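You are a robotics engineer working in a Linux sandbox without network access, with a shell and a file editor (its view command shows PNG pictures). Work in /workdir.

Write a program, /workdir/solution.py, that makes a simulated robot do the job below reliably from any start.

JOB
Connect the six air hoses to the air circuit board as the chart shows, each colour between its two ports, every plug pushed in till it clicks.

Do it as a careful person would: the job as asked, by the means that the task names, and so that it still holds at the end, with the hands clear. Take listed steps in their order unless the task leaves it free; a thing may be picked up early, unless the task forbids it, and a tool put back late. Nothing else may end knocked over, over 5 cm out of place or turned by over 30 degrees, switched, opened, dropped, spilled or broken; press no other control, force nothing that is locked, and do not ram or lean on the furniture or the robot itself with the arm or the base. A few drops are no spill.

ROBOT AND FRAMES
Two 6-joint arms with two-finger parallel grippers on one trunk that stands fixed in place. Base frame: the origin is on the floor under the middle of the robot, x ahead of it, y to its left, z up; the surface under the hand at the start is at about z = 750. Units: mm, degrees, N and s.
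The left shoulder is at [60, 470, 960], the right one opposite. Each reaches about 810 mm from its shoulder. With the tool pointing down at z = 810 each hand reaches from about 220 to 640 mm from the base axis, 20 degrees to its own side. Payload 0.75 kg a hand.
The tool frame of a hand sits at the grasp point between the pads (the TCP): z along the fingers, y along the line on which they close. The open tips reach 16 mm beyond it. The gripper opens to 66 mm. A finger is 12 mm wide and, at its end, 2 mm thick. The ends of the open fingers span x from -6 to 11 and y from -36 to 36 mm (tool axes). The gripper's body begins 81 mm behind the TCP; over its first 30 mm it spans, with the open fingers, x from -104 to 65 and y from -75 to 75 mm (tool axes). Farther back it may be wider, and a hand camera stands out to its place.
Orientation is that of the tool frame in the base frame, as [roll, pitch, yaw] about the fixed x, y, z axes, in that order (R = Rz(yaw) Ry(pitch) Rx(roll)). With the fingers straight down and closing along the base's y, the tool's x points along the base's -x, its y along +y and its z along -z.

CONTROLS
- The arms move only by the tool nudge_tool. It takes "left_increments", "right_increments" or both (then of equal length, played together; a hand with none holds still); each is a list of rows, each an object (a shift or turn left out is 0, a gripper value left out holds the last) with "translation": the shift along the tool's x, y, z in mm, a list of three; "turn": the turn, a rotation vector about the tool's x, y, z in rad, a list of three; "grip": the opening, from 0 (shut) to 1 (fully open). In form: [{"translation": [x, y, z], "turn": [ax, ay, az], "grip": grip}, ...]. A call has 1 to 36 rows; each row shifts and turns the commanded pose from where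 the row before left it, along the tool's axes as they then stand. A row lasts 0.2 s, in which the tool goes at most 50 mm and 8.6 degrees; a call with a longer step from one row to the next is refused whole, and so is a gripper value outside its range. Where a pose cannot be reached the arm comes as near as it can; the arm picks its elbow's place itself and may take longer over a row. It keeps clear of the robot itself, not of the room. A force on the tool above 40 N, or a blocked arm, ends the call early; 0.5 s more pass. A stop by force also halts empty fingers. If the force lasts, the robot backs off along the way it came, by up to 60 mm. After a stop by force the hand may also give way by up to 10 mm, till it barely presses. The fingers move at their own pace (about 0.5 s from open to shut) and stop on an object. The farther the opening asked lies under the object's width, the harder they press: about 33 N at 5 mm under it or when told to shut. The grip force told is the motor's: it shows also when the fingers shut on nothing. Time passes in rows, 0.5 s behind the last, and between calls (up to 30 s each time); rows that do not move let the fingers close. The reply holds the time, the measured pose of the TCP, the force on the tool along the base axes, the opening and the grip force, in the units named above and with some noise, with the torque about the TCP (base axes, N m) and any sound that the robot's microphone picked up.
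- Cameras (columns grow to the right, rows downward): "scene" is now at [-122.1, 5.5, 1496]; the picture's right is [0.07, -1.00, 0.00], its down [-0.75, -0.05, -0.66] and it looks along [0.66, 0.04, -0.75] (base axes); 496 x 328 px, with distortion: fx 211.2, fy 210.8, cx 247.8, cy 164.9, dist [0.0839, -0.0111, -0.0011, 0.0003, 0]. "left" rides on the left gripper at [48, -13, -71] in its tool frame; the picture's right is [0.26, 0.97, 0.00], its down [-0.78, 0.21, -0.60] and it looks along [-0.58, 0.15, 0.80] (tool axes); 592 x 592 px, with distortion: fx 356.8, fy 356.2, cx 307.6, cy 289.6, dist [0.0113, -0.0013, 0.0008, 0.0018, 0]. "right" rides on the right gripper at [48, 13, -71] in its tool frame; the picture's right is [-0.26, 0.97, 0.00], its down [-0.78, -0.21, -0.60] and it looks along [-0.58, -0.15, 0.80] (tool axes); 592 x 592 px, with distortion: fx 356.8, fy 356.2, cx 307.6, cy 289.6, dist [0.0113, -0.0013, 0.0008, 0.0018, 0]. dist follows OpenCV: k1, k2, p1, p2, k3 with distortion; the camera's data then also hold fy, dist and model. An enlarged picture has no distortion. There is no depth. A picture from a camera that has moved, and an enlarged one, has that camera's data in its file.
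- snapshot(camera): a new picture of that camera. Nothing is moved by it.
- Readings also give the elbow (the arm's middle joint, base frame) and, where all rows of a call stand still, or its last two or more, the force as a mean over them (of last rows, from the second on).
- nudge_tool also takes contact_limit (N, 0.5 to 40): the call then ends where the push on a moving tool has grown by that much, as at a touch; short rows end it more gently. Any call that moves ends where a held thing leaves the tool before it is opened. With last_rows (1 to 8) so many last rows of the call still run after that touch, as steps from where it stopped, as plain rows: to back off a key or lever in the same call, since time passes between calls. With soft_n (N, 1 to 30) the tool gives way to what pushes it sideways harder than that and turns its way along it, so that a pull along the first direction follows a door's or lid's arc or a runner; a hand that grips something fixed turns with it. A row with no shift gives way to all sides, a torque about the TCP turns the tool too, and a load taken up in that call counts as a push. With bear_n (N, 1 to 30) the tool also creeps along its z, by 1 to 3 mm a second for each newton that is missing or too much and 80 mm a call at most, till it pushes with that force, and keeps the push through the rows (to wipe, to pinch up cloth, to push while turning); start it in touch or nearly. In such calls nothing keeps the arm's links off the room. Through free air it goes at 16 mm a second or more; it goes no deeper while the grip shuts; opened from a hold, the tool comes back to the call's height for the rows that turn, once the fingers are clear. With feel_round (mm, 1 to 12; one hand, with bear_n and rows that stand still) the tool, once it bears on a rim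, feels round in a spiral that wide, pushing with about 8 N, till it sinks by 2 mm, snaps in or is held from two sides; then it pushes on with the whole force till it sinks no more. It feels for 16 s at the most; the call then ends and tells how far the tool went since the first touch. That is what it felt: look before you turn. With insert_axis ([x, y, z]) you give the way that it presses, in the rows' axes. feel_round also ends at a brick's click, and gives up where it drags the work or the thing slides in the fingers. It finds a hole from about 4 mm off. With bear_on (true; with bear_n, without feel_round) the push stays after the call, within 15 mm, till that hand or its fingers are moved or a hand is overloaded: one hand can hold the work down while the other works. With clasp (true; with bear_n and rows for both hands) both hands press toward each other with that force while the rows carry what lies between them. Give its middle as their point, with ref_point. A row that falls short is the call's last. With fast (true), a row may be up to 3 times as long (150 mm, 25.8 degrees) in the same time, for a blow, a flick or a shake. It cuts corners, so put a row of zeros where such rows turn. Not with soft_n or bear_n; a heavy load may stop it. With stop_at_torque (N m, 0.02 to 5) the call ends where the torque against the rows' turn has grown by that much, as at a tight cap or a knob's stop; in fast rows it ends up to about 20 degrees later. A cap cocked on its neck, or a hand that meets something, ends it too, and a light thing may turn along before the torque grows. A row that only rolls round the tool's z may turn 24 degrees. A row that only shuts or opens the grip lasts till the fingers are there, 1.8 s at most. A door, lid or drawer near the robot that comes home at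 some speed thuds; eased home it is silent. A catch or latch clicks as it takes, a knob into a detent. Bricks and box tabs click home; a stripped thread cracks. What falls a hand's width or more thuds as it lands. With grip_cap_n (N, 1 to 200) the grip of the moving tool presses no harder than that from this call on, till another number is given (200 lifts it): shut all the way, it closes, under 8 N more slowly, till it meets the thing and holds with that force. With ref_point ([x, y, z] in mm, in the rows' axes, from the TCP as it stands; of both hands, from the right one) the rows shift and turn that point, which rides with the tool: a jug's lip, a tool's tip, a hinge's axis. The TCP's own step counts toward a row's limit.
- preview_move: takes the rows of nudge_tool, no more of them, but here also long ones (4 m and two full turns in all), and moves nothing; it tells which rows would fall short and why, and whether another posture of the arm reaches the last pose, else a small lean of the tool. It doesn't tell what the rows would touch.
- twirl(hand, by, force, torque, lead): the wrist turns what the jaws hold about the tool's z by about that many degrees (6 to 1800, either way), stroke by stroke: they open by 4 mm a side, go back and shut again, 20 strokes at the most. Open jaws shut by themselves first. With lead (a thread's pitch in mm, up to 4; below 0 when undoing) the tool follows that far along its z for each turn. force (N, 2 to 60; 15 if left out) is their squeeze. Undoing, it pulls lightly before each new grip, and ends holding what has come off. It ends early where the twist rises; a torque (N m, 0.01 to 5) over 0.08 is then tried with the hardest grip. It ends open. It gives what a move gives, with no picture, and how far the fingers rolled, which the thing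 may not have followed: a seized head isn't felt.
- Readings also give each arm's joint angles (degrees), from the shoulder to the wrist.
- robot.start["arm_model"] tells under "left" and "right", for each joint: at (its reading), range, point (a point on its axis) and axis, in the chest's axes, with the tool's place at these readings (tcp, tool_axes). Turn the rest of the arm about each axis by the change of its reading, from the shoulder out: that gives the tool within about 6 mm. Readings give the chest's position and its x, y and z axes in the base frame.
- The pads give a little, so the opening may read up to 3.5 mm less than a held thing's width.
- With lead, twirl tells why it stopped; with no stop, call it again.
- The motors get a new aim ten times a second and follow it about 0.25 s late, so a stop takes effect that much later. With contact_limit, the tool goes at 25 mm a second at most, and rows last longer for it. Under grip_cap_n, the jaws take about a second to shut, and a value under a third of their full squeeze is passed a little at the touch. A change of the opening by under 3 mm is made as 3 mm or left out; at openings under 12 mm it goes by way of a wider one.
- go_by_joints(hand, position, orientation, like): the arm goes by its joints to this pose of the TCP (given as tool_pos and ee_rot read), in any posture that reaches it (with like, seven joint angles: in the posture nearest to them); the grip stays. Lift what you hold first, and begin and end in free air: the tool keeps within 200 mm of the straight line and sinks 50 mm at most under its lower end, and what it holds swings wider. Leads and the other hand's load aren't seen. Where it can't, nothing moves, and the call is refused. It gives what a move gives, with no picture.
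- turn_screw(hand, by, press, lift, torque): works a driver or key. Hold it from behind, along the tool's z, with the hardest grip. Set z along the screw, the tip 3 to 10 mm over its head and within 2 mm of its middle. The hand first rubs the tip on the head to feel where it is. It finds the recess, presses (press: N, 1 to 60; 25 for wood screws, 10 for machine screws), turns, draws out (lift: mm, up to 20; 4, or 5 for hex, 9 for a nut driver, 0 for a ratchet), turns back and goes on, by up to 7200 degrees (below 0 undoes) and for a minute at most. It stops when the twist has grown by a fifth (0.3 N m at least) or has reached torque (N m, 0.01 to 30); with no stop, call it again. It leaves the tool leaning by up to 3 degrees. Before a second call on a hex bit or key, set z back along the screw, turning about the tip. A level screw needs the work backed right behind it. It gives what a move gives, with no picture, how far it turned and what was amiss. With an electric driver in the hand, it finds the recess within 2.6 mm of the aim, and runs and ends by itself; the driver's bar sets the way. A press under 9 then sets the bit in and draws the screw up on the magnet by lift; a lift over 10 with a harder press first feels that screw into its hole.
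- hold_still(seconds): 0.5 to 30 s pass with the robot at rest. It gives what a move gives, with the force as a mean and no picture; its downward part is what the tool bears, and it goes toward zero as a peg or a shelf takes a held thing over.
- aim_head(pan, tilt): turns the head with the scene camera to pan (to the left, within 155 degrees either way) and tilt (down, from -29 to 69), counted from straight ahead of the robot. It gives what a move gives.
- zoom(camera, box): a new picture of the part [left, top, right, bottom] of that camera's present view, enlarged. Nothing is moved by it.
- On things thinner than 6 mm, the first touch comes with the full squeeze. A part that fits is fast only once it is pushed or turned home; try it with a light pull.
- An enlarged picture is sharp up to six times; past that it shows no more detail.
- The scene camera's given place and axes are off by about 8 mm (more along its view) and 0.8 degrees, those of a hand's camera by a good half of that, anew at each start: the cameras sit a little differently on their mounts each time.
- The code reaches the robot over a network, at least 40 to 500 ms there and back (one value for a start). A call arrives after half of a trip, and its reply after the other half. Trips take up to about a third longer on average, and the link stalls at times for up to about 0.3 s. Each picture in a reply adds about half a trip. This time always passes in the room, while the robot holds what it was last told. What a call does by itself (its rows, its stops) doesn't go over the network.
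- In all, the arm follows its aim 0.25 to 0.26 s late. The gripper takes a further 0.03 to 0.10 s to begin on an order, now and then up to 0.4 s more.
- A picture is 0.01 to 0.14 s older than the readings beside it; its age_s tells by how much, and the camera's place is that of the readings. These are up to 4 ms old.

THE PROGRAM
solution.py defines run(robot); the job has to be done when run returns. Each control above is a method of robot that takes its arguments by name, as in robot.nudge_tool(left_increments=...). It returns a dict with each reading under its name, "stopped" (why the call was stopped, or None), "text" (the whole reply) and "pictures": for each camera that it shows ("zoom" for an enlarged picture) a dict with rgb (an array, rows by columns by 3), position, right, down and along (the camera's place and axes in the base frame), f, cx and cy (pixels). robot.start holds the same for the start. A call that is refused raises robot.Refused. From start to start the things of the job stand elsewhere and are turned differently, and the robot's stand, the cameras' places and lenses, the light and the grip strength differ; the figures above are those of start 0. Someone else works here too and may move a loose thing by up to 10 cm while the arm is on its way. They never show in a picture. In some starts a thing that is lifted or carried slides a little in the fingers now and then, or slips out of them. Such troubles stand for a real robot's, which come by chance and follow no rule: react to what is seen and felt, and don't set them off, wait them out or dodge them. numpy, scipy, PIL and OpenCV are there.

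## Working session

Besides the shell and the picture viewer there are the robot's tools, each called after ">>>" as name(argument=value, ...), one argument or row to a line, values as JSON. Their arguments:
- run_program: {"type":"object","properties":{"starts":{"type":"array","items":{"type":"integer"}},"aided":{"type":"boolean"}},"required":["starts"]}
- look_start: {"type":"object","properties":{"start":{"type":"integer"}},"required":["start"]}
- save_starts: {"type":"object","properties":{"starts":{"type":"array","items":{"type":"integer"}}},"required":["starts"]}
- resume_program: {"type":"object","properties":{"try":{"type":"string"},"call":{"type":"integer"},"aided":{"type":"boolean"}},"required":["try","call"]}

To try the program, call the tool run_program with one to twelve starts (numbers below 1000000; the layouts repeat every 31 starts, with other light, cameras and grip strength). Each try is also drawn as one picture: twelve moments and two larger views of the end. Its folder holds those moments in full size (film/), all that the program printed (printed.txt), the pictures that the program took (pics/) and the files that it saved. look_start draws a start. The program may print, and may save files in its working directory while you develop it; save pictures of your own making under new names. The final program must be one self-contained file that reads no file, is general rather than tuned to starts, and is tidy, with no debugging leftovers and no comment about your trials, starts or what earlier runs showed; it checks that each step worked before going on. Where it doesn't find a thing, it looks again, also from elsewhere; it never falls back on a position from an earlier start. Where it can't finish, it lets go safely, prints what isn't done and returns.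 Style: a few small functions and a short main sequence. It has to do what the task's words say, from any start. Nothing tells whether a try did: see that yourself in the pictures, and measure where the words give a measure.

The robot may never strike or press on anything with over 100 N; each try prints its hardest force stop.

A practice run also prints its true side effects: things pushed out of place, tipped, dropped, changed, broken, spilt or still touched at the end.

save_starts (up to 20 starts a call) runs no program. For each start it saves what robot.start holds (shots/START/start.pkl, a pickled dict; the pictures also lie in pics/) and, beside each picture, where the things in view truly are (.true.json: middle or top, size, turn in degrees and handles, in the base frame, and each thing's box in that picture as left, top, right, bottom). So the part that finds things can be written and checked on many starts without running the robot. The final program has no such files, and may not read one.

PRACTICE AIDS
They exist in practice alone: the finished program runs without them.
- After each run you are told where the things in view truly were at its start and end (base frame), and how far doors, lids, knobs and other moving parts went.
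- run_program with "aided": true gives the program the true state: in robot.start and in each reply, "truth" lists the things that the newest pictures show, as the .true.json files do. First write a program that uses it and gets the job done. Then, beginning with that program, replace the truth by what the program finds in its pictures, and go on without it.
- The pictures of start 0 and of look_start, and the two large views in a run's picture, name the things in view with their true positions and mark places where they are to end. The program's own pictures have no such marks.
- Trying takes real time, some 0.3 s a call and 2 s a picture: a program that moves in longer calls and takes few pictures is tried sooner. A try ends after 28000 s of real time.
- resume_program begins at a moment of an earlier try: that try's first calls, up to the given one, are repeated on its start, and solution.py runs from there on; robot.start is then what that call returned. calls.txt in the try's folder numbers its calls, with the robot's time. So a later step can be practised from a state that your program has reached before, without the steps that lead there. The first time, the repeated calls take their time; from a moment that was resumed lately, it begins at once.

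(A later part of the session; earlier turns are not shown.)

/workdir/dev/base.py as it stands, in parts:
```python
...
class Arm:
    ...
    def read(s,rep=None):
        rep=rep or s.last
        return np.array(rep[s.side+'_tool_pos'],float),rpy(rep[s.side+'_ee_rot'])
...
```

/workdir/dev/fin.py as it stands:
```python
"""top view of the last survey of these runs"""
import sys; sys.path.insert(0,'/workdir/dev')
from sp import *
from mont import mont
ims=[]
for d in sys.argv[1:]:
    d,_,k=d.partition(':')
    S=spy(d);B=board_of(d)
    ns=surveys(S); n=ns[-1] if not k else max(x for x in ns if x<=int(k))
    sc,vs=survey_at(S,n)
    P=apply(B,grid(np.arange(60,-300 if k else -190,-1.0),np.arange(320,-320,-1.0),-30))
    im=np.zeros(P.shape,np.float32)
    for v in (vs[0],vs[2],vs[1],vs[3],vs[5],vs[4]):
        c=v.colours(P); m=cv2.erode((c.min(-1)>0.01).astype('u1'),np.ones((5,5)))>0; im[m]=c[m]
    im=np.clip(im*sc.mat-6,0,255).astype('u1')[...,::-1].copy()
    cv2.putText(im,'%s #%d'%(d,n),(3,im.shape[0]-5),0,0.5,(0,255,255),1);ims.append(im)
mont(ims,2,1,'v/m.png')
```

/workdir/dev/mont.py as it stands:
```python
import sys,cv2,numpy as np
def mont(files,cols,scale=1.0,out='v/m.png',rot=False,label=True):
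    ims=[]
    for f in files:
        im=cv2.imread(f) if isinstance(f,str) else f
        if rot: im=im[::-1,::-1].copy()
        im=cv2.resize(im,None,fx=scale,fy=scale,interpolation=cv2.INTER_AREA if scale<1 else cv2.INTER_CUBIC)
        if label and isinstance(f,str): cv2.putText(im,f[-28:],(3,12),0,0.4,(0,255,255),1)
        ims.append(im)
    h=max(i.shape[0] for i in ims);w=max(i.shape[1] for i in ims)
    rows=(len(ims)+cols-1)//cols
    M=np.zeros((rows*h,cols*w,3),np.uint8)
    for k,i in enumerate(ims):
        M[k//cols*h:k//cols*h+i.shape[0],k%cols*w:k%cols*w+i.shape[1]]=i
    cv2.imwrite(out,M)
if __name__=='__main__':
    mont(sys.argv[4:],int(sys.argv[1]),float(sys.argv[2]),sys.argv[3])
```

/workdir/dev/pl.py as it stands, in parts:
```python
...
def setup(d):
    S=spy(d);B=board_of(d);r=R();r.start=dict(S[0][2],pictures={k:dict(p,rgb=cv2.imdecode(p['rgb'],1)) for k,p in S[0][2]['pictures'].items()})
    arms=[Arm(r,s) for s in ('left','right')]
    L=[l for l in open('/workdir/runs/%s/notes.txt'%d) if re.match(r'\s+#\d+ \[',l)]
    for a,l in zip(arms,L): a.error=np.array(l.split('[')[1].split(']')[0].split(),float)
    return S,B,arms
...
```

>>> run_program(
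  starts=[0,1,28,8,10,27,12,15],
  aided=true,
)

```text
start 0: the program ran to its end; ended at 859 s after 749 calls; force stops 2, the hardest at 40 N; side effects: none; picture: runs/038_start0/film.png
truly, at the start (base frame, mm): green air hose middle [339.0, 123.0, 753.0]; green hose plug middle [293.0, 235.0, 756.0], turned -159.0 degrees; green hose plug middle [384.0, 11.0, 756.0], turned 26.0 degrees; orange air hose middle [302.0, -140.0, 753.0]; orange hose plug middle [318.0, -20.0, 756.0], turned -17.0 degrees; orange hose plug middle [284.0, -260.0, 756.0], turned 176.0 degrees; red air hose middle [299.0, 7.0, 753.0]; red hose plug middle [359.0, 151.0, 756.0], turned -120.0 degrees; red hose plug middle [247.0, -140.0, 756.0], turned 94.0 degrees; black air hose middle [458.0, 238.0, 754.0]; black hose plug middle [410.0, 350.0, 756.0], turned -159.0 degrees; black hose plug middle [510.0, 130.0, 756.0], turned -62.0 degrees; blue air hose middle [406.0, 38.0, 753.0]; blue hose plug middle [410.0, 219.0, 756.0], turned 178.0 degrees; blue hose plug middle [403.0, -143.0, 756.0], turned 177.0 degrees; yellow air hose middle [478.0, 117.0, 753.0]
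truly, at the end (base frame, mm): green air hose middle [509.0, -1.0, 796.0]; green hose plug middle [547.0, 61.0, 792.0], turned -92.0 degrees; green hose plug middle [547.0, 6.0, 792.0], turned 92.0 degrees; orange air hose middle [479.0, -151.0, 784.0]; orange hose plug middle [547.0, -120.0, 792.0], turned -87.0 degrees; orange hose plug middle [547.0, -174.0, 792.0], turned -97.0 degrees; red air hose middle [514.0, -116.0, 792.0]; red hose plug middle [547.0, -78.0, 792.0], turned -90.0 degrees; red hose plug middle [547.0, -216.0, 792.0], turned -91.0 degrees; black air hose middle [484.0, 256.0, 792.0]; blue air hose middle [463.0, 54.0, 780.0]; blue hose plug middle [547.0, 158.0, 792.0], turned -90.0 degrees; blue hose plug middle [547.0, -36.0, 792.0], turned -93.0 degrees; yellow air hose middle [476.0, 167.0, 784.0]; yellow hose plug middle [547.0, 103.0, 792.0], turned 89.0 degrees; green sample lipstick middle [340.0, -445.0, 789.0], turned -90.0 degrees
All six hoses are connected.

start 1: the program ran to its end; ended at 651 s after 614 calls; force stops 0; side effects: none; picture: runs/038_start1/film.png
truly, at the start (base frame, mm): green air hose middle [247.0, 45.0, 753.0]; green hose plug middle [244.0, 166.0, 756.0], turned -172.0 degrees; green hose plug middle [250.0, -76.0, 756.0], turned -119.0 degrees; orange air hose middle [428.0, -240.0, 753.0]; orange hose plug middle [371.0, -133.0, 756.0], turned -161.0 degrees; orange hose plug middle [481.0, -348.0, 756.0], turned -163.0 degrees; red air hose middle [369.0, -42.0, 753.0]; red hose plug middle [383.0, 114.0, 756.0], turned 176.0 degrees; red hose plug middle [361.0, -197.0, 756.0], turned -2.0 degrees; black air hose middle [353.0, 86.0, 753.0]; black hose plug middle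 [387.0, 202.0, 756.0], turned 170.0 degrees; black hose plug middle [318.0, -30.0, 756.0], turned -90.0 degrees; blue air hose middle [434.0, -110.0, 754.0]; blue hose plug middle [445.0, 70.0, 756.0], turned 174.0 degrees; blue hose plug middle [407.0, -289.0, 756.0], turned -103.0 degrees; yellow air hose middle [475.0, 99.0, 753.0]
truly, at the end (base frame, mm): green air hose middle [479.0, -67.0, 788.0]; green hose plug middle [547.0, -94.0, 792.0], turned -68.0 degrees; orange air hose middle [479.0, -249.0, 788.0]; orange hose plug middle [547.0, -220.0, 792.0], turned -91.0 degrees; orange hose plug middle [547.0, -274.0, 792.0], turned -14.0 degrees; red air hose middle [467.0, -251.0, 785.0]; red hose plug middle [547.0, -177.0, 793.0], turned -94.0 degrees; red hose plug middle [547.0, -316.0, 792.0], turned -81.0 degrees; black air hose middle [480.0, 162.0, 786.0]; black hose plug middle [547.0, 196.0, 792.0], turned 55.0 degrees; black hose plug middle [547.0, 141.0, 792.0], turned 85.0 degrees; blue air hose middle [461.0, -43.0, 780.0]; blue hose plug middle [547.0, -135.0, 792.0], turned 103.0 degrees; yellow air hose middle [472.0, 49.0, 782.0]; yellow hose plug middle [547.0, 100.0, 792.0], turned 65.0 degrees; red sample lipstick middle [368.0, -489.0, 789.0], turned -90.0 degrees
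All six hoses are connected.

start 28: the program ran to its end; ended at 856 s after 792 calls; force stops 2, the hardest at 40 N; side effects: none; picture: runs/038_start28/film.png
truly, at the start (base frame, mm): green air hose middle [243.0, 253.0, 753.0]; green hose plug middle [200.0, 366.0, 756.0], turned -153.0 degrees; green hose plug middle [285.0, 139.0, 756.0], turned -100.0 degrees; orange air hose middle [205.0, -170.0, 753.0]; orange hose plug middle [217.0, -49.0, 756.0], turned -16.0 degrees; orange hose plug middle [192.0, -290.0, 756.0], turned 178.0 degrees; red air hose middle [310.0, -155.0, 753.0]; red hose plug middle [293.0, 0.0, 756.0], turned -177.0 degrees; red hose plug middle [327.0, -310.0, 756.0], turned 163.0 degrees; black air hose middle [344.0, 150.0, 753.0]; black hose plug middle [335.0, 271.0, 756.0], turned -169.0 degrees; black hose plug middle [354.0, 30.0, 756.0], turned -115.0 degrees; blue air hose middle [480.0, -7.0, 753.0]; blue hose plug middle [489.0, 174.0, 756.0], turned 176.0 degrees; blue hose plug middle [471.0, -188.0, 756.0], turned 176.0 degrees; yellow air hose middle [408.0, 147.0, 753.0]
truly, at the end (base frame, mm): green air hose middle [429.0, -18.0, 785.0]; green hose plug middle [497.0, 11.0, 792.0], turned 84.0 degrees; green hose plug middle [497.0, -44.0, 792.0], turned 117.0 degrees; orange air hose middle [429.0, -203.0, 787.0]; orange hose plug middle [497.0, -169.0, 792.0], turned -22.0 degrees; orange hose plug middle [497.0, -224.0, 792.0], turned -89.0 degrees; red air hose middle [418.0, -201.0, 781.0]; red hose plug middle [497.0, -128.0, 792.0], turned -92.0 degrees; red hose plug middle [497.0, -266.0, 792.0], turned 96.0 degrees; black air hose middle [429.0, 213.0, 787.0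]; black hose plug middle [497.0, 246.0, 792.0], turned -74.0 degrees; black hose plug middle [496.0, 192.0, 792.0], turned -88.0 degrees; blue air hose middle [412.0, 7.0, 778.0]; blue hose plug middle [497.0, 107.0, 792.0], turned -90.0 degrees; blue hose plug middle [497.0, -85.0, 792.0], turned -98.0 degrees; yellow air hose middle [422.0, 100.0, 781.0]
All six hoses are connected.

start 8: the program ran to its end; ended at 1400 s after 1206 calls; force stops 61, the hardest at 60 N; side effects: none; picture: runs/038_start8/film.png
truly, at the start (base frame, mm): green air hose middle [379.0, 318.0, 753.0]; green hose plug middle [317.0, 214.0, 756.0], turned -150.0 degrees; orange air hose middle [293.0, -55.0, 755.0]; orange hose plug middle [310.0, 64.0, 756.0], turned -114.0 degrees; orange hose plug middle [259.0, -171.0, 756.0], turned 179.0 degrees; red air hose middle [286.0, -20.0, 753.0]; red hose plug middle [248.0, 131.0, 756.0], turned 173.0 degrees; red hose plug middle [329.0, -170.0, 756.0], turned 162.0 degrees; black air hose middle [515.0, 252.0, 753.0]; black hose plug middle [522.0, 373.0, 756.0], turned -177.0 degrees; black hose plug middle [508.0, 132.0, 756.0], turned -123.0 degrees; blue air hose middle [474.0, -73.0, 753.0]; blue hose plug middle [423.0, 101.0, 756.0], turned -70.0 degrees; blue hose plug middle [523.0, -247.0, 756.0], turned -166.0 degrees; yellow air hose middle [436.0, 75.0, 753.0]; yellow hose plug middle [424.0, 216.0, 756.0], turned 6.0 degrees
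truly, at the end (base frame, mm): green air hose middle [500.0, 170.0, 776.0]; green hose plug middle [528.0, 176.0, 757.0], turned -94.0 degrees; green hose plug middle [556.0, 95.0, 764.0], turned 47.0 degrees; orange air hose middle [478.0, -148.0, 789.0]; orange hose plug middle [547.0, -119.0, 792.0], turned -94.0 degrees; orange hose plug middle [547.0, -174.0, 792.0], turned -87.0 degrees; red air hose middle [468.0, -151.0, 781.0]; red hose plug middle [547.0, -78.0, 792.0], turned 141.0 degrees; red hose plug middle [547.0, -216.0, 792.0], turned -167.0 degrees; black air hose middle [394.0, 80.0, 768.0]; black hose plug middle [425.0, 86.0, 767.0], turned -164.0 degrees; blue air hose middle [465.0, 68.0, 779.0]; blue hose plug middle [546.0, 158.0, 792.0], turned -88.0 degrees; yellow air hose middle [438.0, 147.0, 777.0]; yellow hose plug middle [400.0, 70.0, 758.0], turned 48.0 degrees; yellow hose plug middle [547.0, 199.0, 792.0], turned -107.0 degrees
Not done: no plug has clicked in G, 1, IN, OUT, X

start 10: the program ran to its end; ended at 1167 s after 922 calls; force stops 2, the hardest at 40 N; side effects: none; picture: runs/038_start10/film.png
truly, at the start (base frame, mm): green air hose middle [285.0, 226.0, 753.0]; green hose plug middle [323.0, 341.0, 756.0], turned 168.0 degrees; green hose plug middle [246.0, 111.0, 756.0], turned -139.0 degrees; orange air hose middle [307.0, -124.0, 753.0]; orange hose plug middle [312.0, -3.0, 756.0], turned -13.0 degrees; orange hose plug middle [301.0, -245.0, 756.0], turned -179.0 degrees; red air hose middle [319.0, -19.0, 753.0]; red hose plug middle [307.0, 137.0, 756.0], turned -179.0 degrees; red hose plug middle [331.0, -175.0, 756.0], turned 148.0 degrees; black air hose middle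 [388.0, 121.0, 753.0]; black hose plug middle [396.0, 242.0, 756.0], turned -175.0 degrees; black hose plug middle [379.0, 0.0, 756.0], turned 175.0 degrees; blue air hose middle [483.0, -55.0, 756.0]; blue hose plug middle [384.0, 89.0, 760.0], turned 50.0 degrees; blue hose plug middle [534.0, -227.0, 756.0], turned -168.0 degrees; yellow air hose middle [456.0, 129.0, 753.0]
truly, at the end (base frame, mm): green air hose middle [481.0, 25.0, 786.0]; green hose plug middle [547.0, 61.0, 792.0], turned -84.0 degrees; green hose plug middle [547.0, 6.0, 792.0], turned 87.0 degrees; orange air hose middle [478.0, -148.0, 788.0]; orange hose plug middle [547.0, -119.0, 792.0], turned -92.0 degrees; orange hose plug middle [546.0, -174.0, 792.0], turned -97.0 degrees; red air hose middle [468.0, -151.0, 782.0]; red hose plug middle [547.0, -78.0, 792.0], turned -89.0 degrees; red hose plug middle [547.0, -216.0, 792.0], turned 174.0 degrees; black air hose middle [480.0, 262.0, 787.0]; blue air hose middle [464.0, 58.0, 779.0]; blue hose plug middle [547.0, 157.0, 792.0], turned -90.0 degrees; blue hose plug middle [547.0, -35.0, 792.0], turned -91.0 degrees; yellow air hose middle [471.0, 148.0, 786.0]; yellow hose plug middle [547.0, 103.0, 792.0], turned -77.0 degrees; red sample lipstick middle [368.0, -389.0, 789.0], turned -90.0 degrees
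All six hoses are connected.

start 27: the program ran to its end; ended at 850 s after 796 calls; force stops 3, the hardest at 40 N; side effects: none; picture: runs/038_start27/film.png
truly, at the start (base frame, mm): green air hose middle [272.0, 182.0, 753.0]; green hose plug middle [280.0, 302.0, 756.0], turned -178.0 degrees; green hose plug middle [263.0, 61.0, 756.0], turned -124.0 degrees; orange air hose middle [223.0, -174.0, 753.0]; orange hose plug middle [216.0, -53.0, 756.0], turned -8.0 degrees; orange hose plug middle [229.0, -295.0, 756.0], turned -173.0 degrees; red air hose middle [289.0, -107.0, 753.0]; red hose plug middle [301.0, 49.0, 756.0], turned 172.0 degrees; red hose plug middle [277.0, -262.0, 756.0], turned 152.0 degrees; black air hose middle [339.0, 96.0, 753.0]; black hose plug middle [356.0, 216.0, 756.0], turned 178.0 degrees; black hose plug middle [322.0, -24.0, 756.0], turned -128.0 degrees; blue air hose middle [434.0, -168.0, 753.0]; blue hose plug middle [476.0, 8.0, 756.0], turned 166.0 degrees; blue hose plug middle [392.0, -344.0, 756.0], turned 165.0 degrees; yellow air hose middle [444.0, 11.0, 753.0]
truly, at the end (base frame, mm): green air hose middle [429.0, -65.0, 787.0]; green hose plug middle [497.0, -39.0, 792.0], turned 88.0 degrees; green hose plug middle [496.0, -93.0, 792.0], turned 90.0 degrees; orange air hose middle [428.0, -250.0, 787.0]; orange hose plug middle [496.0, -220.0, 792.0], turned -91.0 degrees; orange hose plug middle [497.0, -274.0, 792.0], turned -89.0 degrees; red air hose middle [418.0, -251.0, 781.0]; red hose plug middle [497.0, -178.0, 792.0], turned 57.0 degrees; red hose plug middle [496.0, -316.0, 792.0], turned 94.0 degrees; black air hose middle [430.0, 163.0, 787.0]; black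 hose plug middle [497.0, 196.0, 792.0], turned -71.0 degrees; black hose plug middle [497.0, 141.0, 792.0], turned 67.0 degrees; blue air hose middle [419.0, -53.0, 772.0]; blue hose plug middle [497.0, 57.0, 792.0], turned -91.0 degrees; blue hose plug middle [497.0, -136.0, 792.0], turned -179.0 degrees; yellow air hose middle [421.0, 47.0, 785.0]
All six hoses are connected.

start 12: the program ran to its end; ended at 1396 s after 1028 calls; force stops 10, the hardest at 40 N; side effects: none; picture: runs/038_start12/film.png
truly, at the start (base frame, mm): green air hose middle [296.0, 204.0, 753.0]; green hose plug middle [252.0, 317.0, 756.0], turned -152.0 degrees; green hose plug middle [339.0, 91.0, 756.0], turned -99.0 degrees; orange air hose middle [270.0, -239.0, 753.0]; orange hose plug middle [265.0, -118.0, 756.0], turned -9.0 degrees; orange hose plug middle [273.0, -360.0, 756.0], turned -174.0 degrees; red air hose middle [434.0, -113.0, 754.0]; red hose plug middle [418.0, 33.0, 761.0], turned -159.0 degrees; red hose plug middle [389.0, -259.0, 756.0], turned -23.0 degrees; black air hose middle [424.0, 107.0, 753.0]; black hose plug middle [438.0, 227.0, 756.0], turned 172.0 degrees; black hose plug middle [408.0, -13.0, 756.0], turned 72.0 degrees; blue air hose middle [510.0, -54.0, 753.0]; blue hose plug middle [503.0, 127.0, 756.0], turned -180.0 degrees; blue hose plug middle [517.0, -235.0, 756.0], turned 180.0 degrees; yellow air hose middle [452.0, 5.0, 753.0]
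truly, at the end (base frame, mm): green air hose middle [478.0, -70.0, 793.0]; green hose plug middle [547.0, -39.0, 792.0], turned -91.0 degrees; green hose plug middle [547.0, -94.0, 792.0], turned -89.0 degrees; orange air hose middle [479.0, -255.0, 786.0]; orange hose plug middle [546.0, -220.0, 792.0], turned -76.0 degrees; orange hose plug middle [547.0, -274.0, 792.0], turned -90.0 degrees; red air hose middle [474.0, -247.0, 776.0]; red hose plug middle [547.0, -177.0, 792.0], turned -90.0 degrees; red hose plug middle [547.0, -316.0, 792.0], turned -89.0 degrees; black air hose middle [479.0, 164.0, 788.0]; black hose plug middle [547.0, 196.0, 792.0], turned 108.0 degrees; black hose plug middle [547.0, 142.0, 792.0], turned -81.0 degrees; blue air hose middle [482.0, -64.0, 781.0]; blue hose plug middle [547.0, 58.0, 792.0], turned 90.0 degrees; blue hose plug middle [547.0, -135.0, 792.0], turned -115.0 degrees; yellow air hose middle [497.0, 65.0, 783.0]
All six hoses are connected.

start 15: the program ran to its end; ended at 804 s after 647 calls; force stops 1, the hardest at 40 N; side effects: none; picture: runs/038_start15/film.png
truly, at the start (base frame, mm): green air hose middle [297.0, 277.0, 753.0]; green hose plug middle [337.0, 391.0, 756.0], turned 167.0 degrees; green hose plug middle [257.0, 163.0, 756.0], turned -139.0 degrees; orange air hose middle [265.0, -163.0, 753.0]; orange hose plug middle [301.0, -48.0, 756.0], turned -13.0 degrees; orange hose plug middle [236.0, -281.0, 756.0], turned 163.0 degrees; red air hose middle [248.0, -52.0, 755.0]; red hose plug middle [308.0, -196.0, 756.0], turned 24.0 degrees; black air hose middle [349.0, 182.0, 753.0]; black hose plug middle [353.0, 303.0, 756.0], turned 180.0 degrees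; black hose plug middle [342.0, 61.0, 756.0], turned -179.0 degrees; blue air hose middle [358.0, -11.0, 754.0]; blue hose plug middle [434.0, 153.0, 756.0], turned -32.0 degrees; blue hose plug middle [321.0, -186.0, 756.0], turned 178.0 degrees; yellow air hose middle [447.0, 156.0, 753.0]; yellow hose plug middle [412.0, 292.0, 756.0], turned 14.0 degrees
truly, at the end (base frame, mm): green air hose middle [431.0, -23.0, 788.0]; green hose plug middle [496.0, 11.0, 792.0], turned -86.0 degrees; green hose plug middle [497.0, -43.0, 792.0], turned 86.0 degrees; orange air hose middle [429.0, -199.0, 788.0]; orange hose plug middle [497.0, -169.0, 792.0], turned 127.0 degrees; orange hose plug middle [497.0, -224.0, 792.0], turned 45.0 degrees; red air hose middle [418.0, -201.0, 782.0]; red hose plug middle [497.0, -128.0, 792.0], turned 92.0 degrees; red hose plug middle [497.0, -266.0, 792.0], turned 91.0 degrees; black air hose middle [430.0, 213.0, 787.0]; blue air hose middle [410.0, 19.0, 781.0]; blue hose plug middle [497.0, 107.0, 792.0], turned -90.0 degrees; blue hose plug middle [496.0, -86.0, 792.0], turned -90.0 degrees; yellow air hose middle [422.0, 106.0, 779.0]; yellow hose plug middle [497.0, 53.0, 792.0], turned -91.0 degrees; red sample lipstick middle [318.0, -439.0, 789.0], turned -90.0 degrees
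All six hoses are connected.
```

```bash
cd /workdir && cat > dev/dg.py <<'E'
"""digest: only steps that failed or needed retries. dg.py run [maxlines]"""
import sys,glob,re
for d in sorted(sum((glob.glob('/workdir/runs/%s*'%a if '_' not in a else '/workdir/runs/%s'%a) for a in sys.argv[1].split(',')),[])):
    L=open(d+'/notes.txt').read().split('\n');mx=int(sys.argv[2]) if len(sys.argv)>2 else 12
    blocks=[[]]
    for l in L:
        if l.startswith(('STEP','NO STEP')): blocks.append([])
        blocks[-1].append(l)
    print('==',d[14:],len(blocks)-1,'steps',open(d+'/printed.txt').read().strip()[-80:])
    for b in blocks[1:]:
        t='\n'.join(b)
        good=t.count(' enter ')==1 and re.search(r'True pull',t) and not re.search('STOP|pop|search|REFUSED|False',t)
        if good: continue
        out=[]
        for l in b:
            if re.search(r' cal .*True| waits |heard: snap',l) or not l: continue
            l=re.sub(r'\s+',' ',l).replace('[ ','[').replace('np.float64','')
            if ' look ' in l: l=l.replace('array','')
            if 'STOP' in l: l=re.sub(r'STOP.*?hand\): (.{22}).*',r'STOP \1',l)
            if ' push ' in l: l=re.sub(r',-?\d+\.\d','',l)
            out.append(l.strip())
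        print(out[0][5:]); 
        if mx: print('      ',' | '.join(out[1:mx])[:900])
E
python3 dev/dg.py 038_start8; python3 dev/fin.py 038_start8:33 038_start8:200 038_start8:400 038_start8:600 038_start8:900 038_start8:1200
```

```text
== 038_start8 30 steps Not done: no plug has clicked in G, 1, IN, OUT, X
#38 t=37 black G left cost 1.6 [531.6 369.4] 83 tilt 25 roll -20 0 seated 0 failed 0
       #41 look (([-2.2, -2.3, 1.5]), 39) | #47 down -2 [0.7 -2.1 6.1] [-25.2, 6.4, 21.5] | #49 width 10.8 | #54 held [-11.3 -0.1 0.4 5.9 4.8] 0.2 0.43
#212 t=248 black 1 left cost 0.9 [439. 142.5] -69 tilt 25 roll 0 0 seated 3 failed 1
       #215 look (([2.7, -3.2, -6. ]), 50) | #221 down -2 [0.7 0.4 2.7] [-13.5, 9.7, 13.7] | #223 width 16.9
#283 t=333 green OUT left cost 3.1 [449.3 419.5] 58 tilt 25 roll 0 -10 seated 4 failed 2
       #286 look (([-0.7, -1.6, -1.5]), 75) | #292 down -2 [-0.5 -0.2 2.8] [-6.7, -2.1, 16.7] | #294 width 16.2
#594 t=678 yellow IN left cost 6.3 [487.9 240.6] -171 tilt 15 roll 0 -10 seated 10 failed 3
       #597 look (([4.8, 3.5, 1.5]), 61) | #603 down -2 [1.6 -1.8 3. ] [-8.5, 4.0, 11.6] | #605 width 10.8 | #608 STOP the force on the tool | #611 held [-7.8 2.8 -1.1 11.2 5.7] 0.14 0.36 | #612 heard: pop | #612 STOP the arm was blocked; t | #614 STOP the force on the tool | #616 STOP the force on the tool | #618 STOP the force on the tool | #620 STOP the force on the tool
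#791 t=886 yellow 2 left cost 3.6 [535.4 77.7] -15 tilt 25 roll 0 0 seated 8 failed 4
       #794 look (([1.3, -0.3, 0. ]), 41) | #800 down -2 [-18.1 -18. 2.8] [-7.6, 2.2, 17.2] | #802 width 0.0
#813 t=915 yellow IN left cost 6.1 [500.5 39.1] -39 tilt 25 roll 0 0 seated 8 failed 5
       #816 look (([-0.1, -2.1, -3. ]), 40) | #822 down -2 [-12.6 -21.8 0.7] [-13.2, 10.6, 16.2] | #824 width 0.0
#835 t=948 black G left cost 4.1 [368.6 74.6] -39 tilt 35 roll 10 10 seated 8 failed 6
       #838 look (([-38.1, -11.9, 126. ]), 16) (([7.8, 1.7, -1.5]), 12)
#849 t=965 yellow IN left cost 7.8 [341.8 66.1] -60 tilt 25 roll -10 0 seated 8 failed 7
       #852 look (([0.1, 1.1, 4.5]), 30) (([-0. , 1.3, 4.5]), 29) | #858 down -2 [-14.8 -35.2 -2.9] [-15.7, 9.1, 22.6] | #860 width 0.5
#871 t=996 black G left cost 2.5 [326.2 57.3] -45 tilt 35 roll 10 10 seated 8 failed 8
       #874 look (([5.3, 3.1, -0. ]), 22) | #877 STOP left ["left hand out of reach, approached as far as the arm can: row 1 (row 1: the arm would meet the robot's body; short by 12.0 mm and 2.0 degrees)"]
#889 t=1019 yellow 2 left cost 3.7 [479.7 50.4] -24 tilt 25 roll 0 0 seated 8 failed 9
       #892 look (([-0.9, 0.4, 0. ]), 27) | #898 down -2 [2.1 3.9 1.9] [-5.1, 9.8, 10.6] | #900 width 10.8 | #903 STOP the force on the tool | #906 held [-4.7 -0.2 1.3 -4. -1.5] 0.21 0.54 | #907 STOP the force on the tool | #909 heard: pop, pop | #921 enter [-5.8 -1.3 -0.9] [2.3 -0.2 1.8] [7.5 -0.6 1.5] | #928 push 16:1.1 18:1.9 20:3.8 True pull -0.2
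#941 t=1072 yellow IN left cost 4.0 [332.4 74.2] -102 tilt 25 roll 0 0 seated 7 failed 9
       #944 look (([1.2, 1.5, 1.5]), 44) | #949 down 2 [3.1 2.8 9.9] [-0.1, -2.2, 10.6] | #951 width 10.3 | #956 held [-9.2 0.1 0.8 -12.2 1.4] 0.14 0.29
#969 t=1111 yellow IN left cost 4.5 [415.4 90.6] -45 tilt 25 roll 10 0 seated 7 failed 10
       #972 look (([0.7, 0.2, 0. ]), 41) | #977 down 2 [3.3 2.2 11.3] [-8.5, 10.4, 15.1] | #979 width 0.0
#990 t=1134 yellow IN left cost 4.9 [419.8 90.2] -39 tilt 15 roll 0 -10 seated 7 failed 11
       #993 look (([1. , -0.7, -0. ]), 50) | #998 down 2 [3.7 -1.8 13.8] [-5.9, 4.9, 16.5] | #1000 width 0.0
#1011 t=1158 yellow IN left cost 5.1 [422.8 86.5] -35 tilt 35 roll 10 0 seated 7 failed 12
       #1014 look (([1.2, -0.2, -1.5]), 31) | #1019 down 2 [4. -0.7 12.4] [-6.3, 5.7, 14.2] | #1021 width 0.0
#1032 t=1185 yellow IN left cost 4.3 [417. 78.8] -36 tilt 25 roll 0 0 seated 7 failed 13
       #1035 look (([1., 0., 0.]), 40) | #1040 down 2 [5.9 -2.8 15. ] [-5.6, 7.6, 11.6] | #1042 width 0.0
#1053 t=1210 yellow IN left cost 4.9 [421.5 73. ] -36 tilt 15 roll 0 -10 seated 7 failed 14
       #1056 look (([0.7, 0.7, 1.5]), 55) | #1061 down 2 [4.6 -0.4 14.1] [-3.3, 3.2, 10.2] | #1063 width 0.0
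#1074 t=1234 yellow IN left cost 4.0 [426.2 72.4] -33 tilt 25 roll 0 0 seated 7 failed 15
       #1077 look (([0.5, -0.1, -0. ]), 45) | #1082 down 2 [6.5 -2.3 14.2] [-6.5, 7.7, 11.4] | #1084 width 0.0
#1095 t=1259 yellow IN left cost 4.9 [426.2 67.9] -35 tilt 15 roll 0 -10 seated 7 failed 16
       #1098 look (([0.3, 0.3, 1.5]), 49) | #1103 down 2 [5.4 -2.9 13.9] [-4.6, 5.9, 15.0] | #1105 width 0.0
#1116 t=1283 yellow IN left cost 4.9 [426.2 63.9] -32 tilt 35 roll 10 0 seated 7 failed 17
       #1119 look (([-0.3, -0.9, -3. ]), 38) | #1125 down -2 [2.2 -2.4 5.5] [-4.3, 3.4, 12.7] | #1127 width 10.8 | #1132 held [-11.2 0. -2.1 3.7 -0.3] 0.44 0.75
#1145 t=1324 yellow IN left cost 4.0 [372.5 126.7] -83 tilt 25 roll 0 0 seated 7 failed 18
       #1148 look (([2.7, -0.6, -1.5]), 27) | #1154 down -2 [1. 0.6 2.6] [-5.6, 6.3, 12.0] | #1156 width 11.0 | #1161 held [-0.2 0.2 0.6 -6. -2.3] 0.09 0.36 | #1174 enter [-4.4 -0.2 -0.5] [2.3 4.1 1. ] [2.6 3.6 0.6] | #1189 STOP the force on the tool | #1195 push 16:-0.3 18:-0.2 20:-0.1 22:0.2 24:0.2 26:1.5 28:3.7 31:17.6 False pull -7.7 | #1200 held [-4.1 4.5 0.6 6.3 10.2] 0.01 0.33
```

View /workdir/v/m.png

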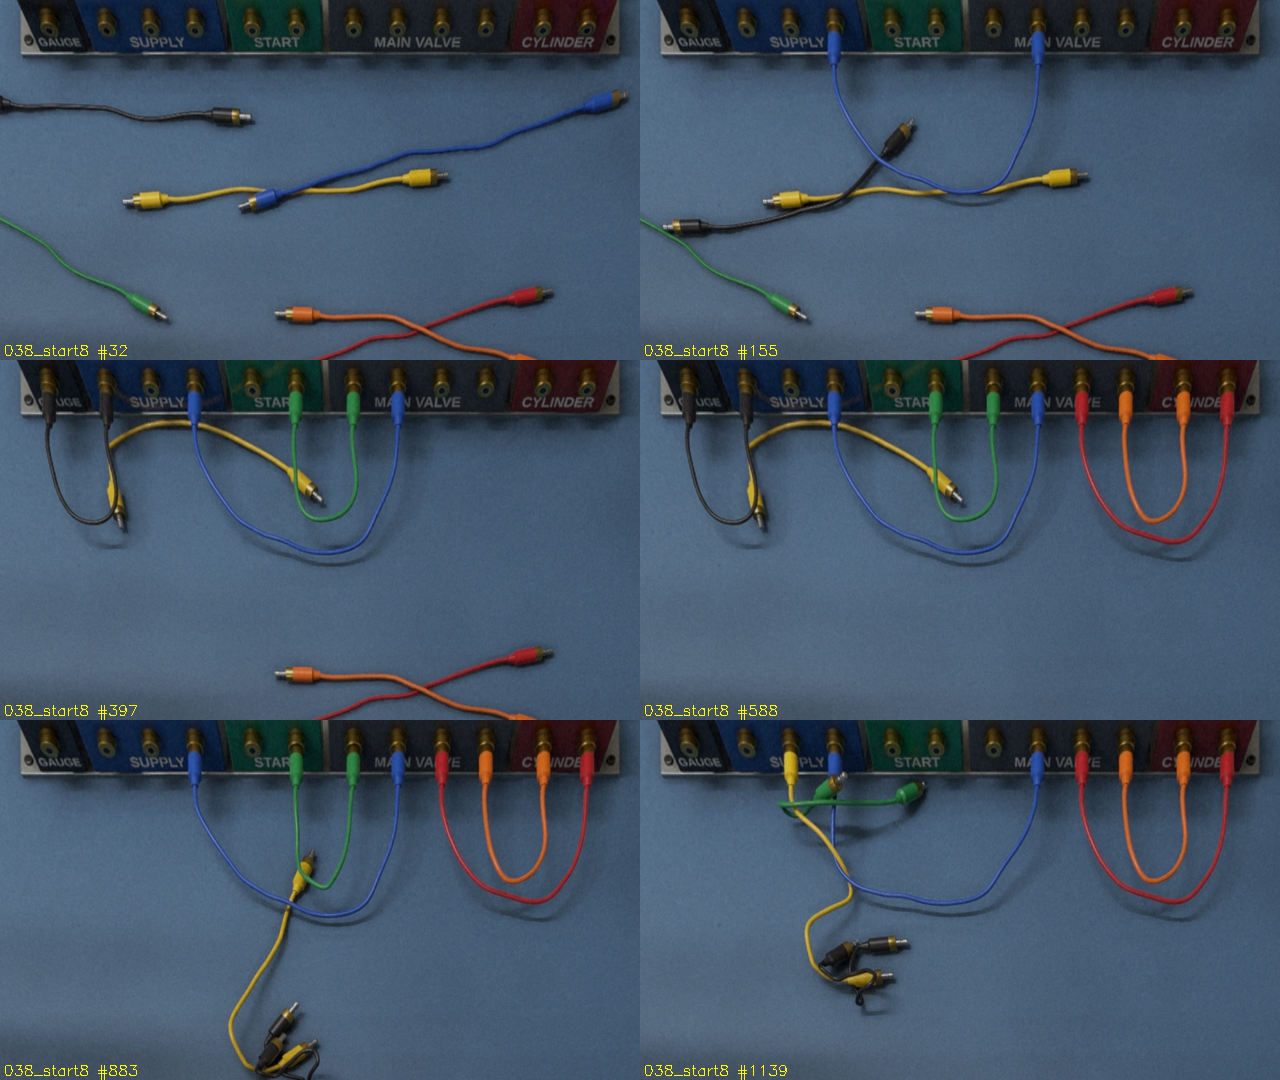

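```bash
cd /workdir && python3 dev/dg.py 038_start0,038_start1,038_start28,038_start10,038_start27,038_start12,038_start15 | cut -c1-560; python3 dev/fin.py 038_start0 038_start1 038_start28 038_start10 038_start27 038_start12 038_start15
```

```text
== 038_start0 16 steps All six hoses are connected.
#85 t=96 black 1 left cost 2.3 [497.5 150.7] -33 tilt 25 roll 10 0 seated 1 failed 0
       #88 look (([3.2, -3.9, -3. ]), 37) | #94 down -2 [2.7 0.8 3.4] [-7.9, 5.7, 8.1] | #96 width 11.0 | #101 held [-9.9 -0. 4.3 -4. 0.5] 0.42 0.8
#209 t=252 yellow 2 left cost 10.0 [474.6 273.8] -134 tilt -25 roll 0 RELAY REV seated 3 failed 1
       #212 look (([-66.4, -5.6, -169.5]), 55) | #214 look (([-0.4, -1.9, -1.5]), 72) | #220 down -2 [0.7 -4.6 6.1] [-15.4, 4.7, 14.1] | #222 width 11.0 | #225 heard: pop, thud | #225 STOP the force on the tool
#564 t=658 green X left cost 5.0 [374.5 -59.8] -105 tilt 35 roll 0 -10 seated 9 failed 2
       #567 look (([1. , 4. , 1.5]), 58) | #573 down -2 [0.9 1.1 1.5] [-0.7, 1.2, 7.0] | #575 width 10.8 | #580 held [-5.4 -0.2 0.4 0.1 -0.4] 0.36 0.71 | #593 enter [-5.1 0.7 -1.1] [-1.7 -0.2 -1.6] [-0.3 -0.4 1.2] | #606 enter [-4.6 -0.8 0.6] [-0.7 -0.7 -0.3] [5.6 -0.6 -0.9] | #612 push 16:0.6 18:4.5 True pull -0.1
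#682 t=784 red A right cost 4.3 [445.5 20.2] 135 tilt 25 roll -20 0 seated 11 failed 2
       #685 look (([-55.1, 7.4, 169.5]), 10)
#696 t=802 red A right cost 5.2 [445.6 19.6] 136 tilt 15 roll -20 10 seated 11 failed 3
       #699 look (([4.8, 2.5, 6. ]), 15) | #705 down -2 [-0.8 -2.4 3.6] [-7.8, -10.6, 12.9] | #707 width 10.8 | #712 held [-0.2 0.2 -6.3 10.8 -0.5] 0.5 0.61 | #724 STOP the force on the tool | #726 enter [-5.3 0.9 -0.4] [3.8 0.4 -0.4] [5.5 0.7 -1.8] | #736 push 16:0.1 18:0.1 20:1.2 22:5.3 True pull -0.2
== 038_start1 12 steps All six hoses are connected.
== 038_start10 18 steps All six hoses are connected.
#38 t=41 blue P right cost 5.1 [525.3 -226.8] -77 tilt 35 roll 10 10 seated 0 failed 0
       #41 look (([-0.5, -0.4, -1.5]), 68) | #47 down -2 [-0. 1.8 3.5] [-18.7, -13.6, 11.6] | #49 width 10.9 | #54 held [-2.3 0.4 -1.4 1.1 0. ] 0.07 0.72 | #67 enter [-3.7 -0. -0.1] [-2.3 0.3 -1.6] [-2. 0.9 -1. ] | #80 enter [-4.1 0.2 -0.5] [0.9 0.4 -0.2] [5.3 0.5 -0.8] | #94 push 16:0.2 18:1.0 20:1.7 22:2.2 24:4.7 True pull 0.1
#107 t=126 blue 3 left cost 11.0 [381.5 81. ] -158 tilt -25 roll 0 RELAY REV seated 1 failed 0
       #110 look (([-0.7, -3.8, -3. ]), 70) | #116 down -2 [-1. 1.3 2.7] [-0.3, -0.3, 8.2] | #118 width 10.9
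#234 t=301 black 1 left cost 0.0 [334.2 193.8] -140 tilt 25 roll 0 0 seated 3 failed 1
       #237 look (([6.3, -0.5, 1.5]), 43) | #243 down -2 [-0.1 0.8 3.1] [-4.9, 5.5, 15.3] | #245 width 15.6
#303 t=398 yellow 2 left cost 3.5 [446.1 268.5] 86 tilt 25 roll 0 0 seated 4 failed 2
       #306 look (([2.2, 5.3, 4.5]), 45) | #312 down -2 [-0. -0.7 2. ] [-7.5, 6.4, 10.4] | #314 width 10.9 | #316 STOP the held thing left th
#328 t=434 yellow 2 left cost 1.9 [430.4 267.9] 98 tilt 25 roll 0 0 seated 4 failed 3
       #331 look
#579 t=736 orange B right cost 1.5 [323.4 -87.7] 141 tilt 25 roll 0 0 seated 9 failed 4
       #582 look (([4.5, -1.3, 0. ]), 60) | #588 down -2 [-2. -1.9 2.8] [0.3, -2.7, 11.0] | #590 width 10.8 | #595 held [-3.2 1.6 2. 0.9 2.1] 0.01 0.24
#608 t=780 orange B right cost 2.1 [323.2 -90.1] 140 tilt 35 roll 0 0 seated 9 failed 5
       #611 look (([4.1, 1.2, 3. ]), 54) | #617 down -2 [-0.8 0.1 3.6] [-5.6, -8.1, 11.8] | #619 width 10.9 | #624 held [-5.4 -1.5 -3. 8.3 -3.4] 0.27 0.74 | #637 enter [-5.6 -0.1 -1. ] [-1.6 0.3 -0.9] [-1.6 0.3 -1.4] | #650 enter [-5.9 -0.1 -2.1] [-2.3 -1.9 0.5] [-1.8 -0.1 -1.8] | #654 held [-0.3 -0.1 0.1 0.1 -0.3] 0.32 0.68 | #667 enter [-5.1 -0.5 -1. ] [-2.8 -1. -0.7] [-2.2 0.1 -1.9] | #680 enter [-5.6 -0.4 -1.3] [-2.7 0.1 -1.8] [-2.5 0.2 -1.9] | #693 enter [-5.3 -0.7 -2.7] [-2.5 -0.8 -0.2] [-2.2 -0.9 -0.7] | #706 enter [-4.5 -1.6 -1.6] [-1.8 0.5 -1.4]
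== 038_start12 20 steps All six hoses are connected.
#134 t=176 orange UP right cost 1.3 [258.3 -373. ] -87 tilt 25 roll 0 0 seated 2 failed 0
       #137 look (([1.9, -5.9, -3. ]), 73) | #143 down -2 [1.6 1.3 1.4] [-8.9, -9.7, 22.4] | #145 width 19.5
#293 t=401 red A right cost 3.4 [415.7 -112. ] 94 tilt 25 roll 0 0 seated 5 failed 1
       #296 look (([-0.7, 3.8, 1.5]), 35) | #302 down -2 [-0.2 -0.9 1.3] [-5.3, -4.5, 6.7] | #304 width 12.5 | #309 held [-1.9 1.6 0.5 2.7 0.9] 0.46 0.72 | #316 heard: pop | #322 enter [-12.3 16.2 -0.7] [-2. -12.6 -4.1] [9.9 -22.3 -4.3] | #339 STOP the force on the tool | #342 push 16:0.1 18:0.5 20:0.4 22:1.1 24:1.0 26:0.9 28:5.5 31:9.6 False pull -1.1 | #348 held [-11.5 -0.8 -0.2 12. -0.6] 0.32 0.91
#410 t=564 blue 3 left cost 10.1 [426. -16.4] -179 tilt -25 roll 10 RELAY REV seated 5 failed 2
       #413 look (([3.5, 1.3, 1.5]), 73) | #419 down -2 [-0.5 1. 1.9] [-10.2, 15.8, 10.6] | #421 width 10.9
#436 t=610 blue 3 right cost 6.7 [389.5 51.2] 111 tilt 35 roll -10 30 seated 5 failed 3
       #439 look (([0.2, 0.4, -9. ]), 10) | #445 down -2 [0.5 -2.6 3. ] [-11.1, -15.2, 9.3] | #447 width 10.9 | #452 held [-4.2 -2.4 5.9 -3.2 -3.5] 0.03 0.41 | #465 enter [-5. -0.2 -0.2] [1.2 -2.1 2. ] [1.4 -1.2 0.9] | #479 enter [-3.4 0.6 1.1] [1.3 0.5 -0. ] [9.6 8.6 4.9] | #492 push 16:1.9 18:3.0 20:5.8 22:19.5 False pull -9.7 | #498 held [-5.7 -1.4 4.9 -3.2 -4.3] 0.19 0.42 | #509 STOP the force on the tool | #511 STOP the force on the tool | #513 enter [-4.6 -0.6 -1.1] [11.5 -5.4 6.3] [13.8 -8.1 0. ]
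#804 t=1078 yellow 2 right cost 10.0 [410.5 -193.6] 101 tilt 35 roll 0 RELAY seated 9 failed 4
       #807 look (([-65.4, 6. , 175.5]), 69) | #809 look (([1.5, 0.2, 0. ]), 55) | #815 down -2 [0.5 0.5 1.5] [-5.4, -5.1, 9.0] | #817 width 10.9
#927 t=1246 green X right cost 10.2 [306.1 -119.6] -153 tilt -25 roll 10 RELAY REV seated 11 failed 5
       #930 look (([5.1, 0.3, -0. ]), 92) | #936 down -2 [0.2 -0.3 3. ] [-6.7, -4.1, 17.7] | #938 width 10.9
#953 t=1286 green X right cost 2.8 [340.8 -159.6] -119 tilt 25 roll -20 0 seated 11 failed 6
       #956 look (([3.6, -3.8, -3. ]), 72) | #962 down -2 [0. 0.8 6. ] [6.4, 0.0, 16.7] | #964 width 10.9 | #969 held [-4.7 0.4 8.6 -31.1 0.2] 0.43 0.66 | #971 STOP the held thing left th
== 038_start15 13 steps All six hoses are connected.
#180 t=223 yellow IN left cost 1.0 [496. -10.] -24 tilt 25 roll 0 0 seated 3 failed 0
       #183 look (([0.3, -2.4, -1.5]), 72) | #190 down -6 [1.1 -0.5 0.8] [-8.7, 9.7, 10.0] | #192 width 10.8 | #197 held [-6.5 0.2 8.8 -25.4 0.6] 0.5 0.75
== 038_start27 16 steps All six hoses are connected.
#280 t=306 blue 3 left cost 2.3 [498.9 36.9] 22 tilt 25 roll -20 0 seated 5 failed 0
       #283 look (([-0.3, 0.8, -0. ]), 49) | #289 down -2 [1. -4.8 4.9] [-2.5, 4.1, 11.8] | #291 width 10.5 | #296 held [-3.4 0.2 -4.6 1.3 0.3] 0.15 0.7
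#309 t=340 blue 3 left cost 1.0 [374.4 113.7] 68 tilt 25 roll 0 0 seated 5 failed 1
       #312 look (([0. , 3.8, 4.5]), 56) | #318 down -2 [0.4 -0.4 2.6] [-4.8, 6.1, 13.1] | #320 width 10.9 | #325 held [7.5 2.6 6.6 -15.8 4.3] 0.03 0.43
#387 t=423 red DOWN right cost 1.8 [290.3 -266.1] -92 tilt 15 roll 0 0 seated 6 failed 2
       #390 look (([4.1, -4.9, -3. ]), 86) | #396 down -2 [0.6 0.3 3.8] [-2.7, -3.6, 26.5] | #398 width 10.9 | #403 held [-5.5 -0.1 3.6 -2.5 -0.9] 0.52 0.83
#463 t=506 red A right cost 1.6 [312.5 -131.1] 96 tilt 25 roll 0 0 seated 7 failed 3
       #466 look (([0.9, 4.1, 3. ]), 63) (([0.8, 3.9, 3. ]), 64) | #472 down -2 [1.2 -2.6 3.8] [-5.4, -7.9, 16.8] | #474 width 20.1
#628 t=676 green X left cost 6.1 [272.9 55.4] -92 tilt 35 roll -10 -30 seated 10 failed 4
       #631 look (([3. , -4.8, -1.5]), 65) | #637 down -2 [-4. 0.6 3.4] [-3.0, 11.1, 20.0] | #639 width 10.5 | #644 held [-1.1 -0.5 1.3 -0.2 1.1] 0.3 0.42 | #657 enter [-6.1 0.8 -1.3] [-5.9 -0.2 -1.1] [-5.6 0.6 -1.9] | #670 enter [-5.3 -0.9 -0.1] [-5.9 2.1 -2. ] [-5.8 3.7 -2.6] | #674 held [4.6 1.2 -2.5 0.4 0.3] 0.19 0.58 | #687 enter [-5.3 -0.8 -0. ] [-1.3 -0.5 -0.6] [4.3 -0.2 -0.4] | #701 push 16:0.2 18:0.9 20:1.6 22:2.4 24:6.3 True pull -0.1
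#714 t=767 green OUT right cost 1.2 [318. 20.9] 124 tilt 25 roll 0 0 seated 11 failed 4
       #717 look (([1.8, 3.2, 0. ]), 68) | #723 down -2 [1.8 1.7 3. ] [-4.4, -8.7, 11.0] | #725 width 10.9 | #730 held [-4.9 -0.3 8.5 -15.5 -1.1] 0.29 0.8 | #743 enter [-6.7 -2.3 -5.9] [-1.8 -2.1 -1.2] [-1.3 -0.9 -1.7] | #756 enter [-7.9 -3.7 -6.6] [-5.2 -2.7 -2.1] [-1.4 -1.9 -4.7] | #760 held [-0.2 0.1 -0.6 1.5 -0. ] 0.46 0.8 | #773 enter [-4.4 -0.3 -0.7] [-0.7 0.3 -0.5] [4.1 0.6 -0.6] | #778 STOP the force on the tool | #783 push 16:0.9 18:1.0 20:6.8 True pull -0.2
== 038_start28 17 steps All six hoses are connected.
#185 t=195 black 1 left cost 0.0 [298.8 124.5] -126 tilt 25 roll 0 0 seated 3 failed 0
       #188 look (([1. , -3.5, -1.5]), 39) | #195 down -6 [-0.1 1. -0.2] [-3.4, 7.7, 15.5] | #197 width 19.9
#208 t=227 black 1 left cost 0.5 [300. 123.9] -127 tilt 15 roll 0 0 seated 3 failed 1
       #211 look (([1.1, -2.6, 1.5]), 47) | #218 down -6 [0.9 1.4 -0.1] [-3.7, 7.3, 14.6] | #220 width 16.4
#289 t=322 yellow 2 left cost 1.4 [381.6 291. ] 92 tilt 25 roll 0 0 seated 4 failed 2
       #292 look (([2. , 3.5, 3. ]), 61) | #298 down -2 [0.4 -0.3 2.5] [-0.7, 0.7, 4.1] | #300 width 10.8 | #305 held [-3.6 -0.1 0.5 0.3 0.6] 0.39 0.72 | #318 enter [-3.3 -2.3 3.5] [-2.3 -2.4 1.7] [-1.8 -2.5 0.7] | #331 enter [-4.2 -0.9 2.1] [-2.2 -1.6 0.5] [-2.1 -1.6 0.1] | #335 held [-0.2 -0. 0.2 -0.2 -0.1] 0.52 0.83 | #348 enter [-3.2 -0.1 1.1] [0.5 0.1 0.7] [4.7 -0.1 0.7] | #351 push 16:3.6 True pull -0.1
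#510 t=547 green X left cost 5.5 [274.2 144.4] -69 tilt 25 roll -20 -20 seated 8 failed 2
       #513 look (([-2.3, -3.7, -1.5]), 73) | #519 down -2 [1.5 0.6 5.5] [0.4, 6.3, 14.5] | #521 width 10.5 | #526 held [-4.3 -0.6 -4.2 1.7 -0.2] 0.48 0.76
#633 t=681 orange B right cost 7.9 [207.4 -42.9] 84 tilt 15 roll 10 0 seated 10 failed 3
       #636 look (([0.4, 3.4, -1.5]), 66) | #642 down -2 [4.3 -1.5 4.5] [3.7, 5.5, 14.4] | #644 width 10.8 | #649 held [-7.3 0.1 -2.3 4.1 -0.5] 0.57 0.72
#715 t=768 orange UP right cost 12.3 [267.8 -247.6] -147 tilt -15 roll 10 RELAY REV seated 11 failed 4
       #718 look (([2.9, -1.7, -1.5]), 85) (([-52.8, -0.7, 3. ]), 10) | #724 down -2 [-7.1 -1.9 2.9] [2.5, 6.8, 14.7] | #726 width 10.8
```

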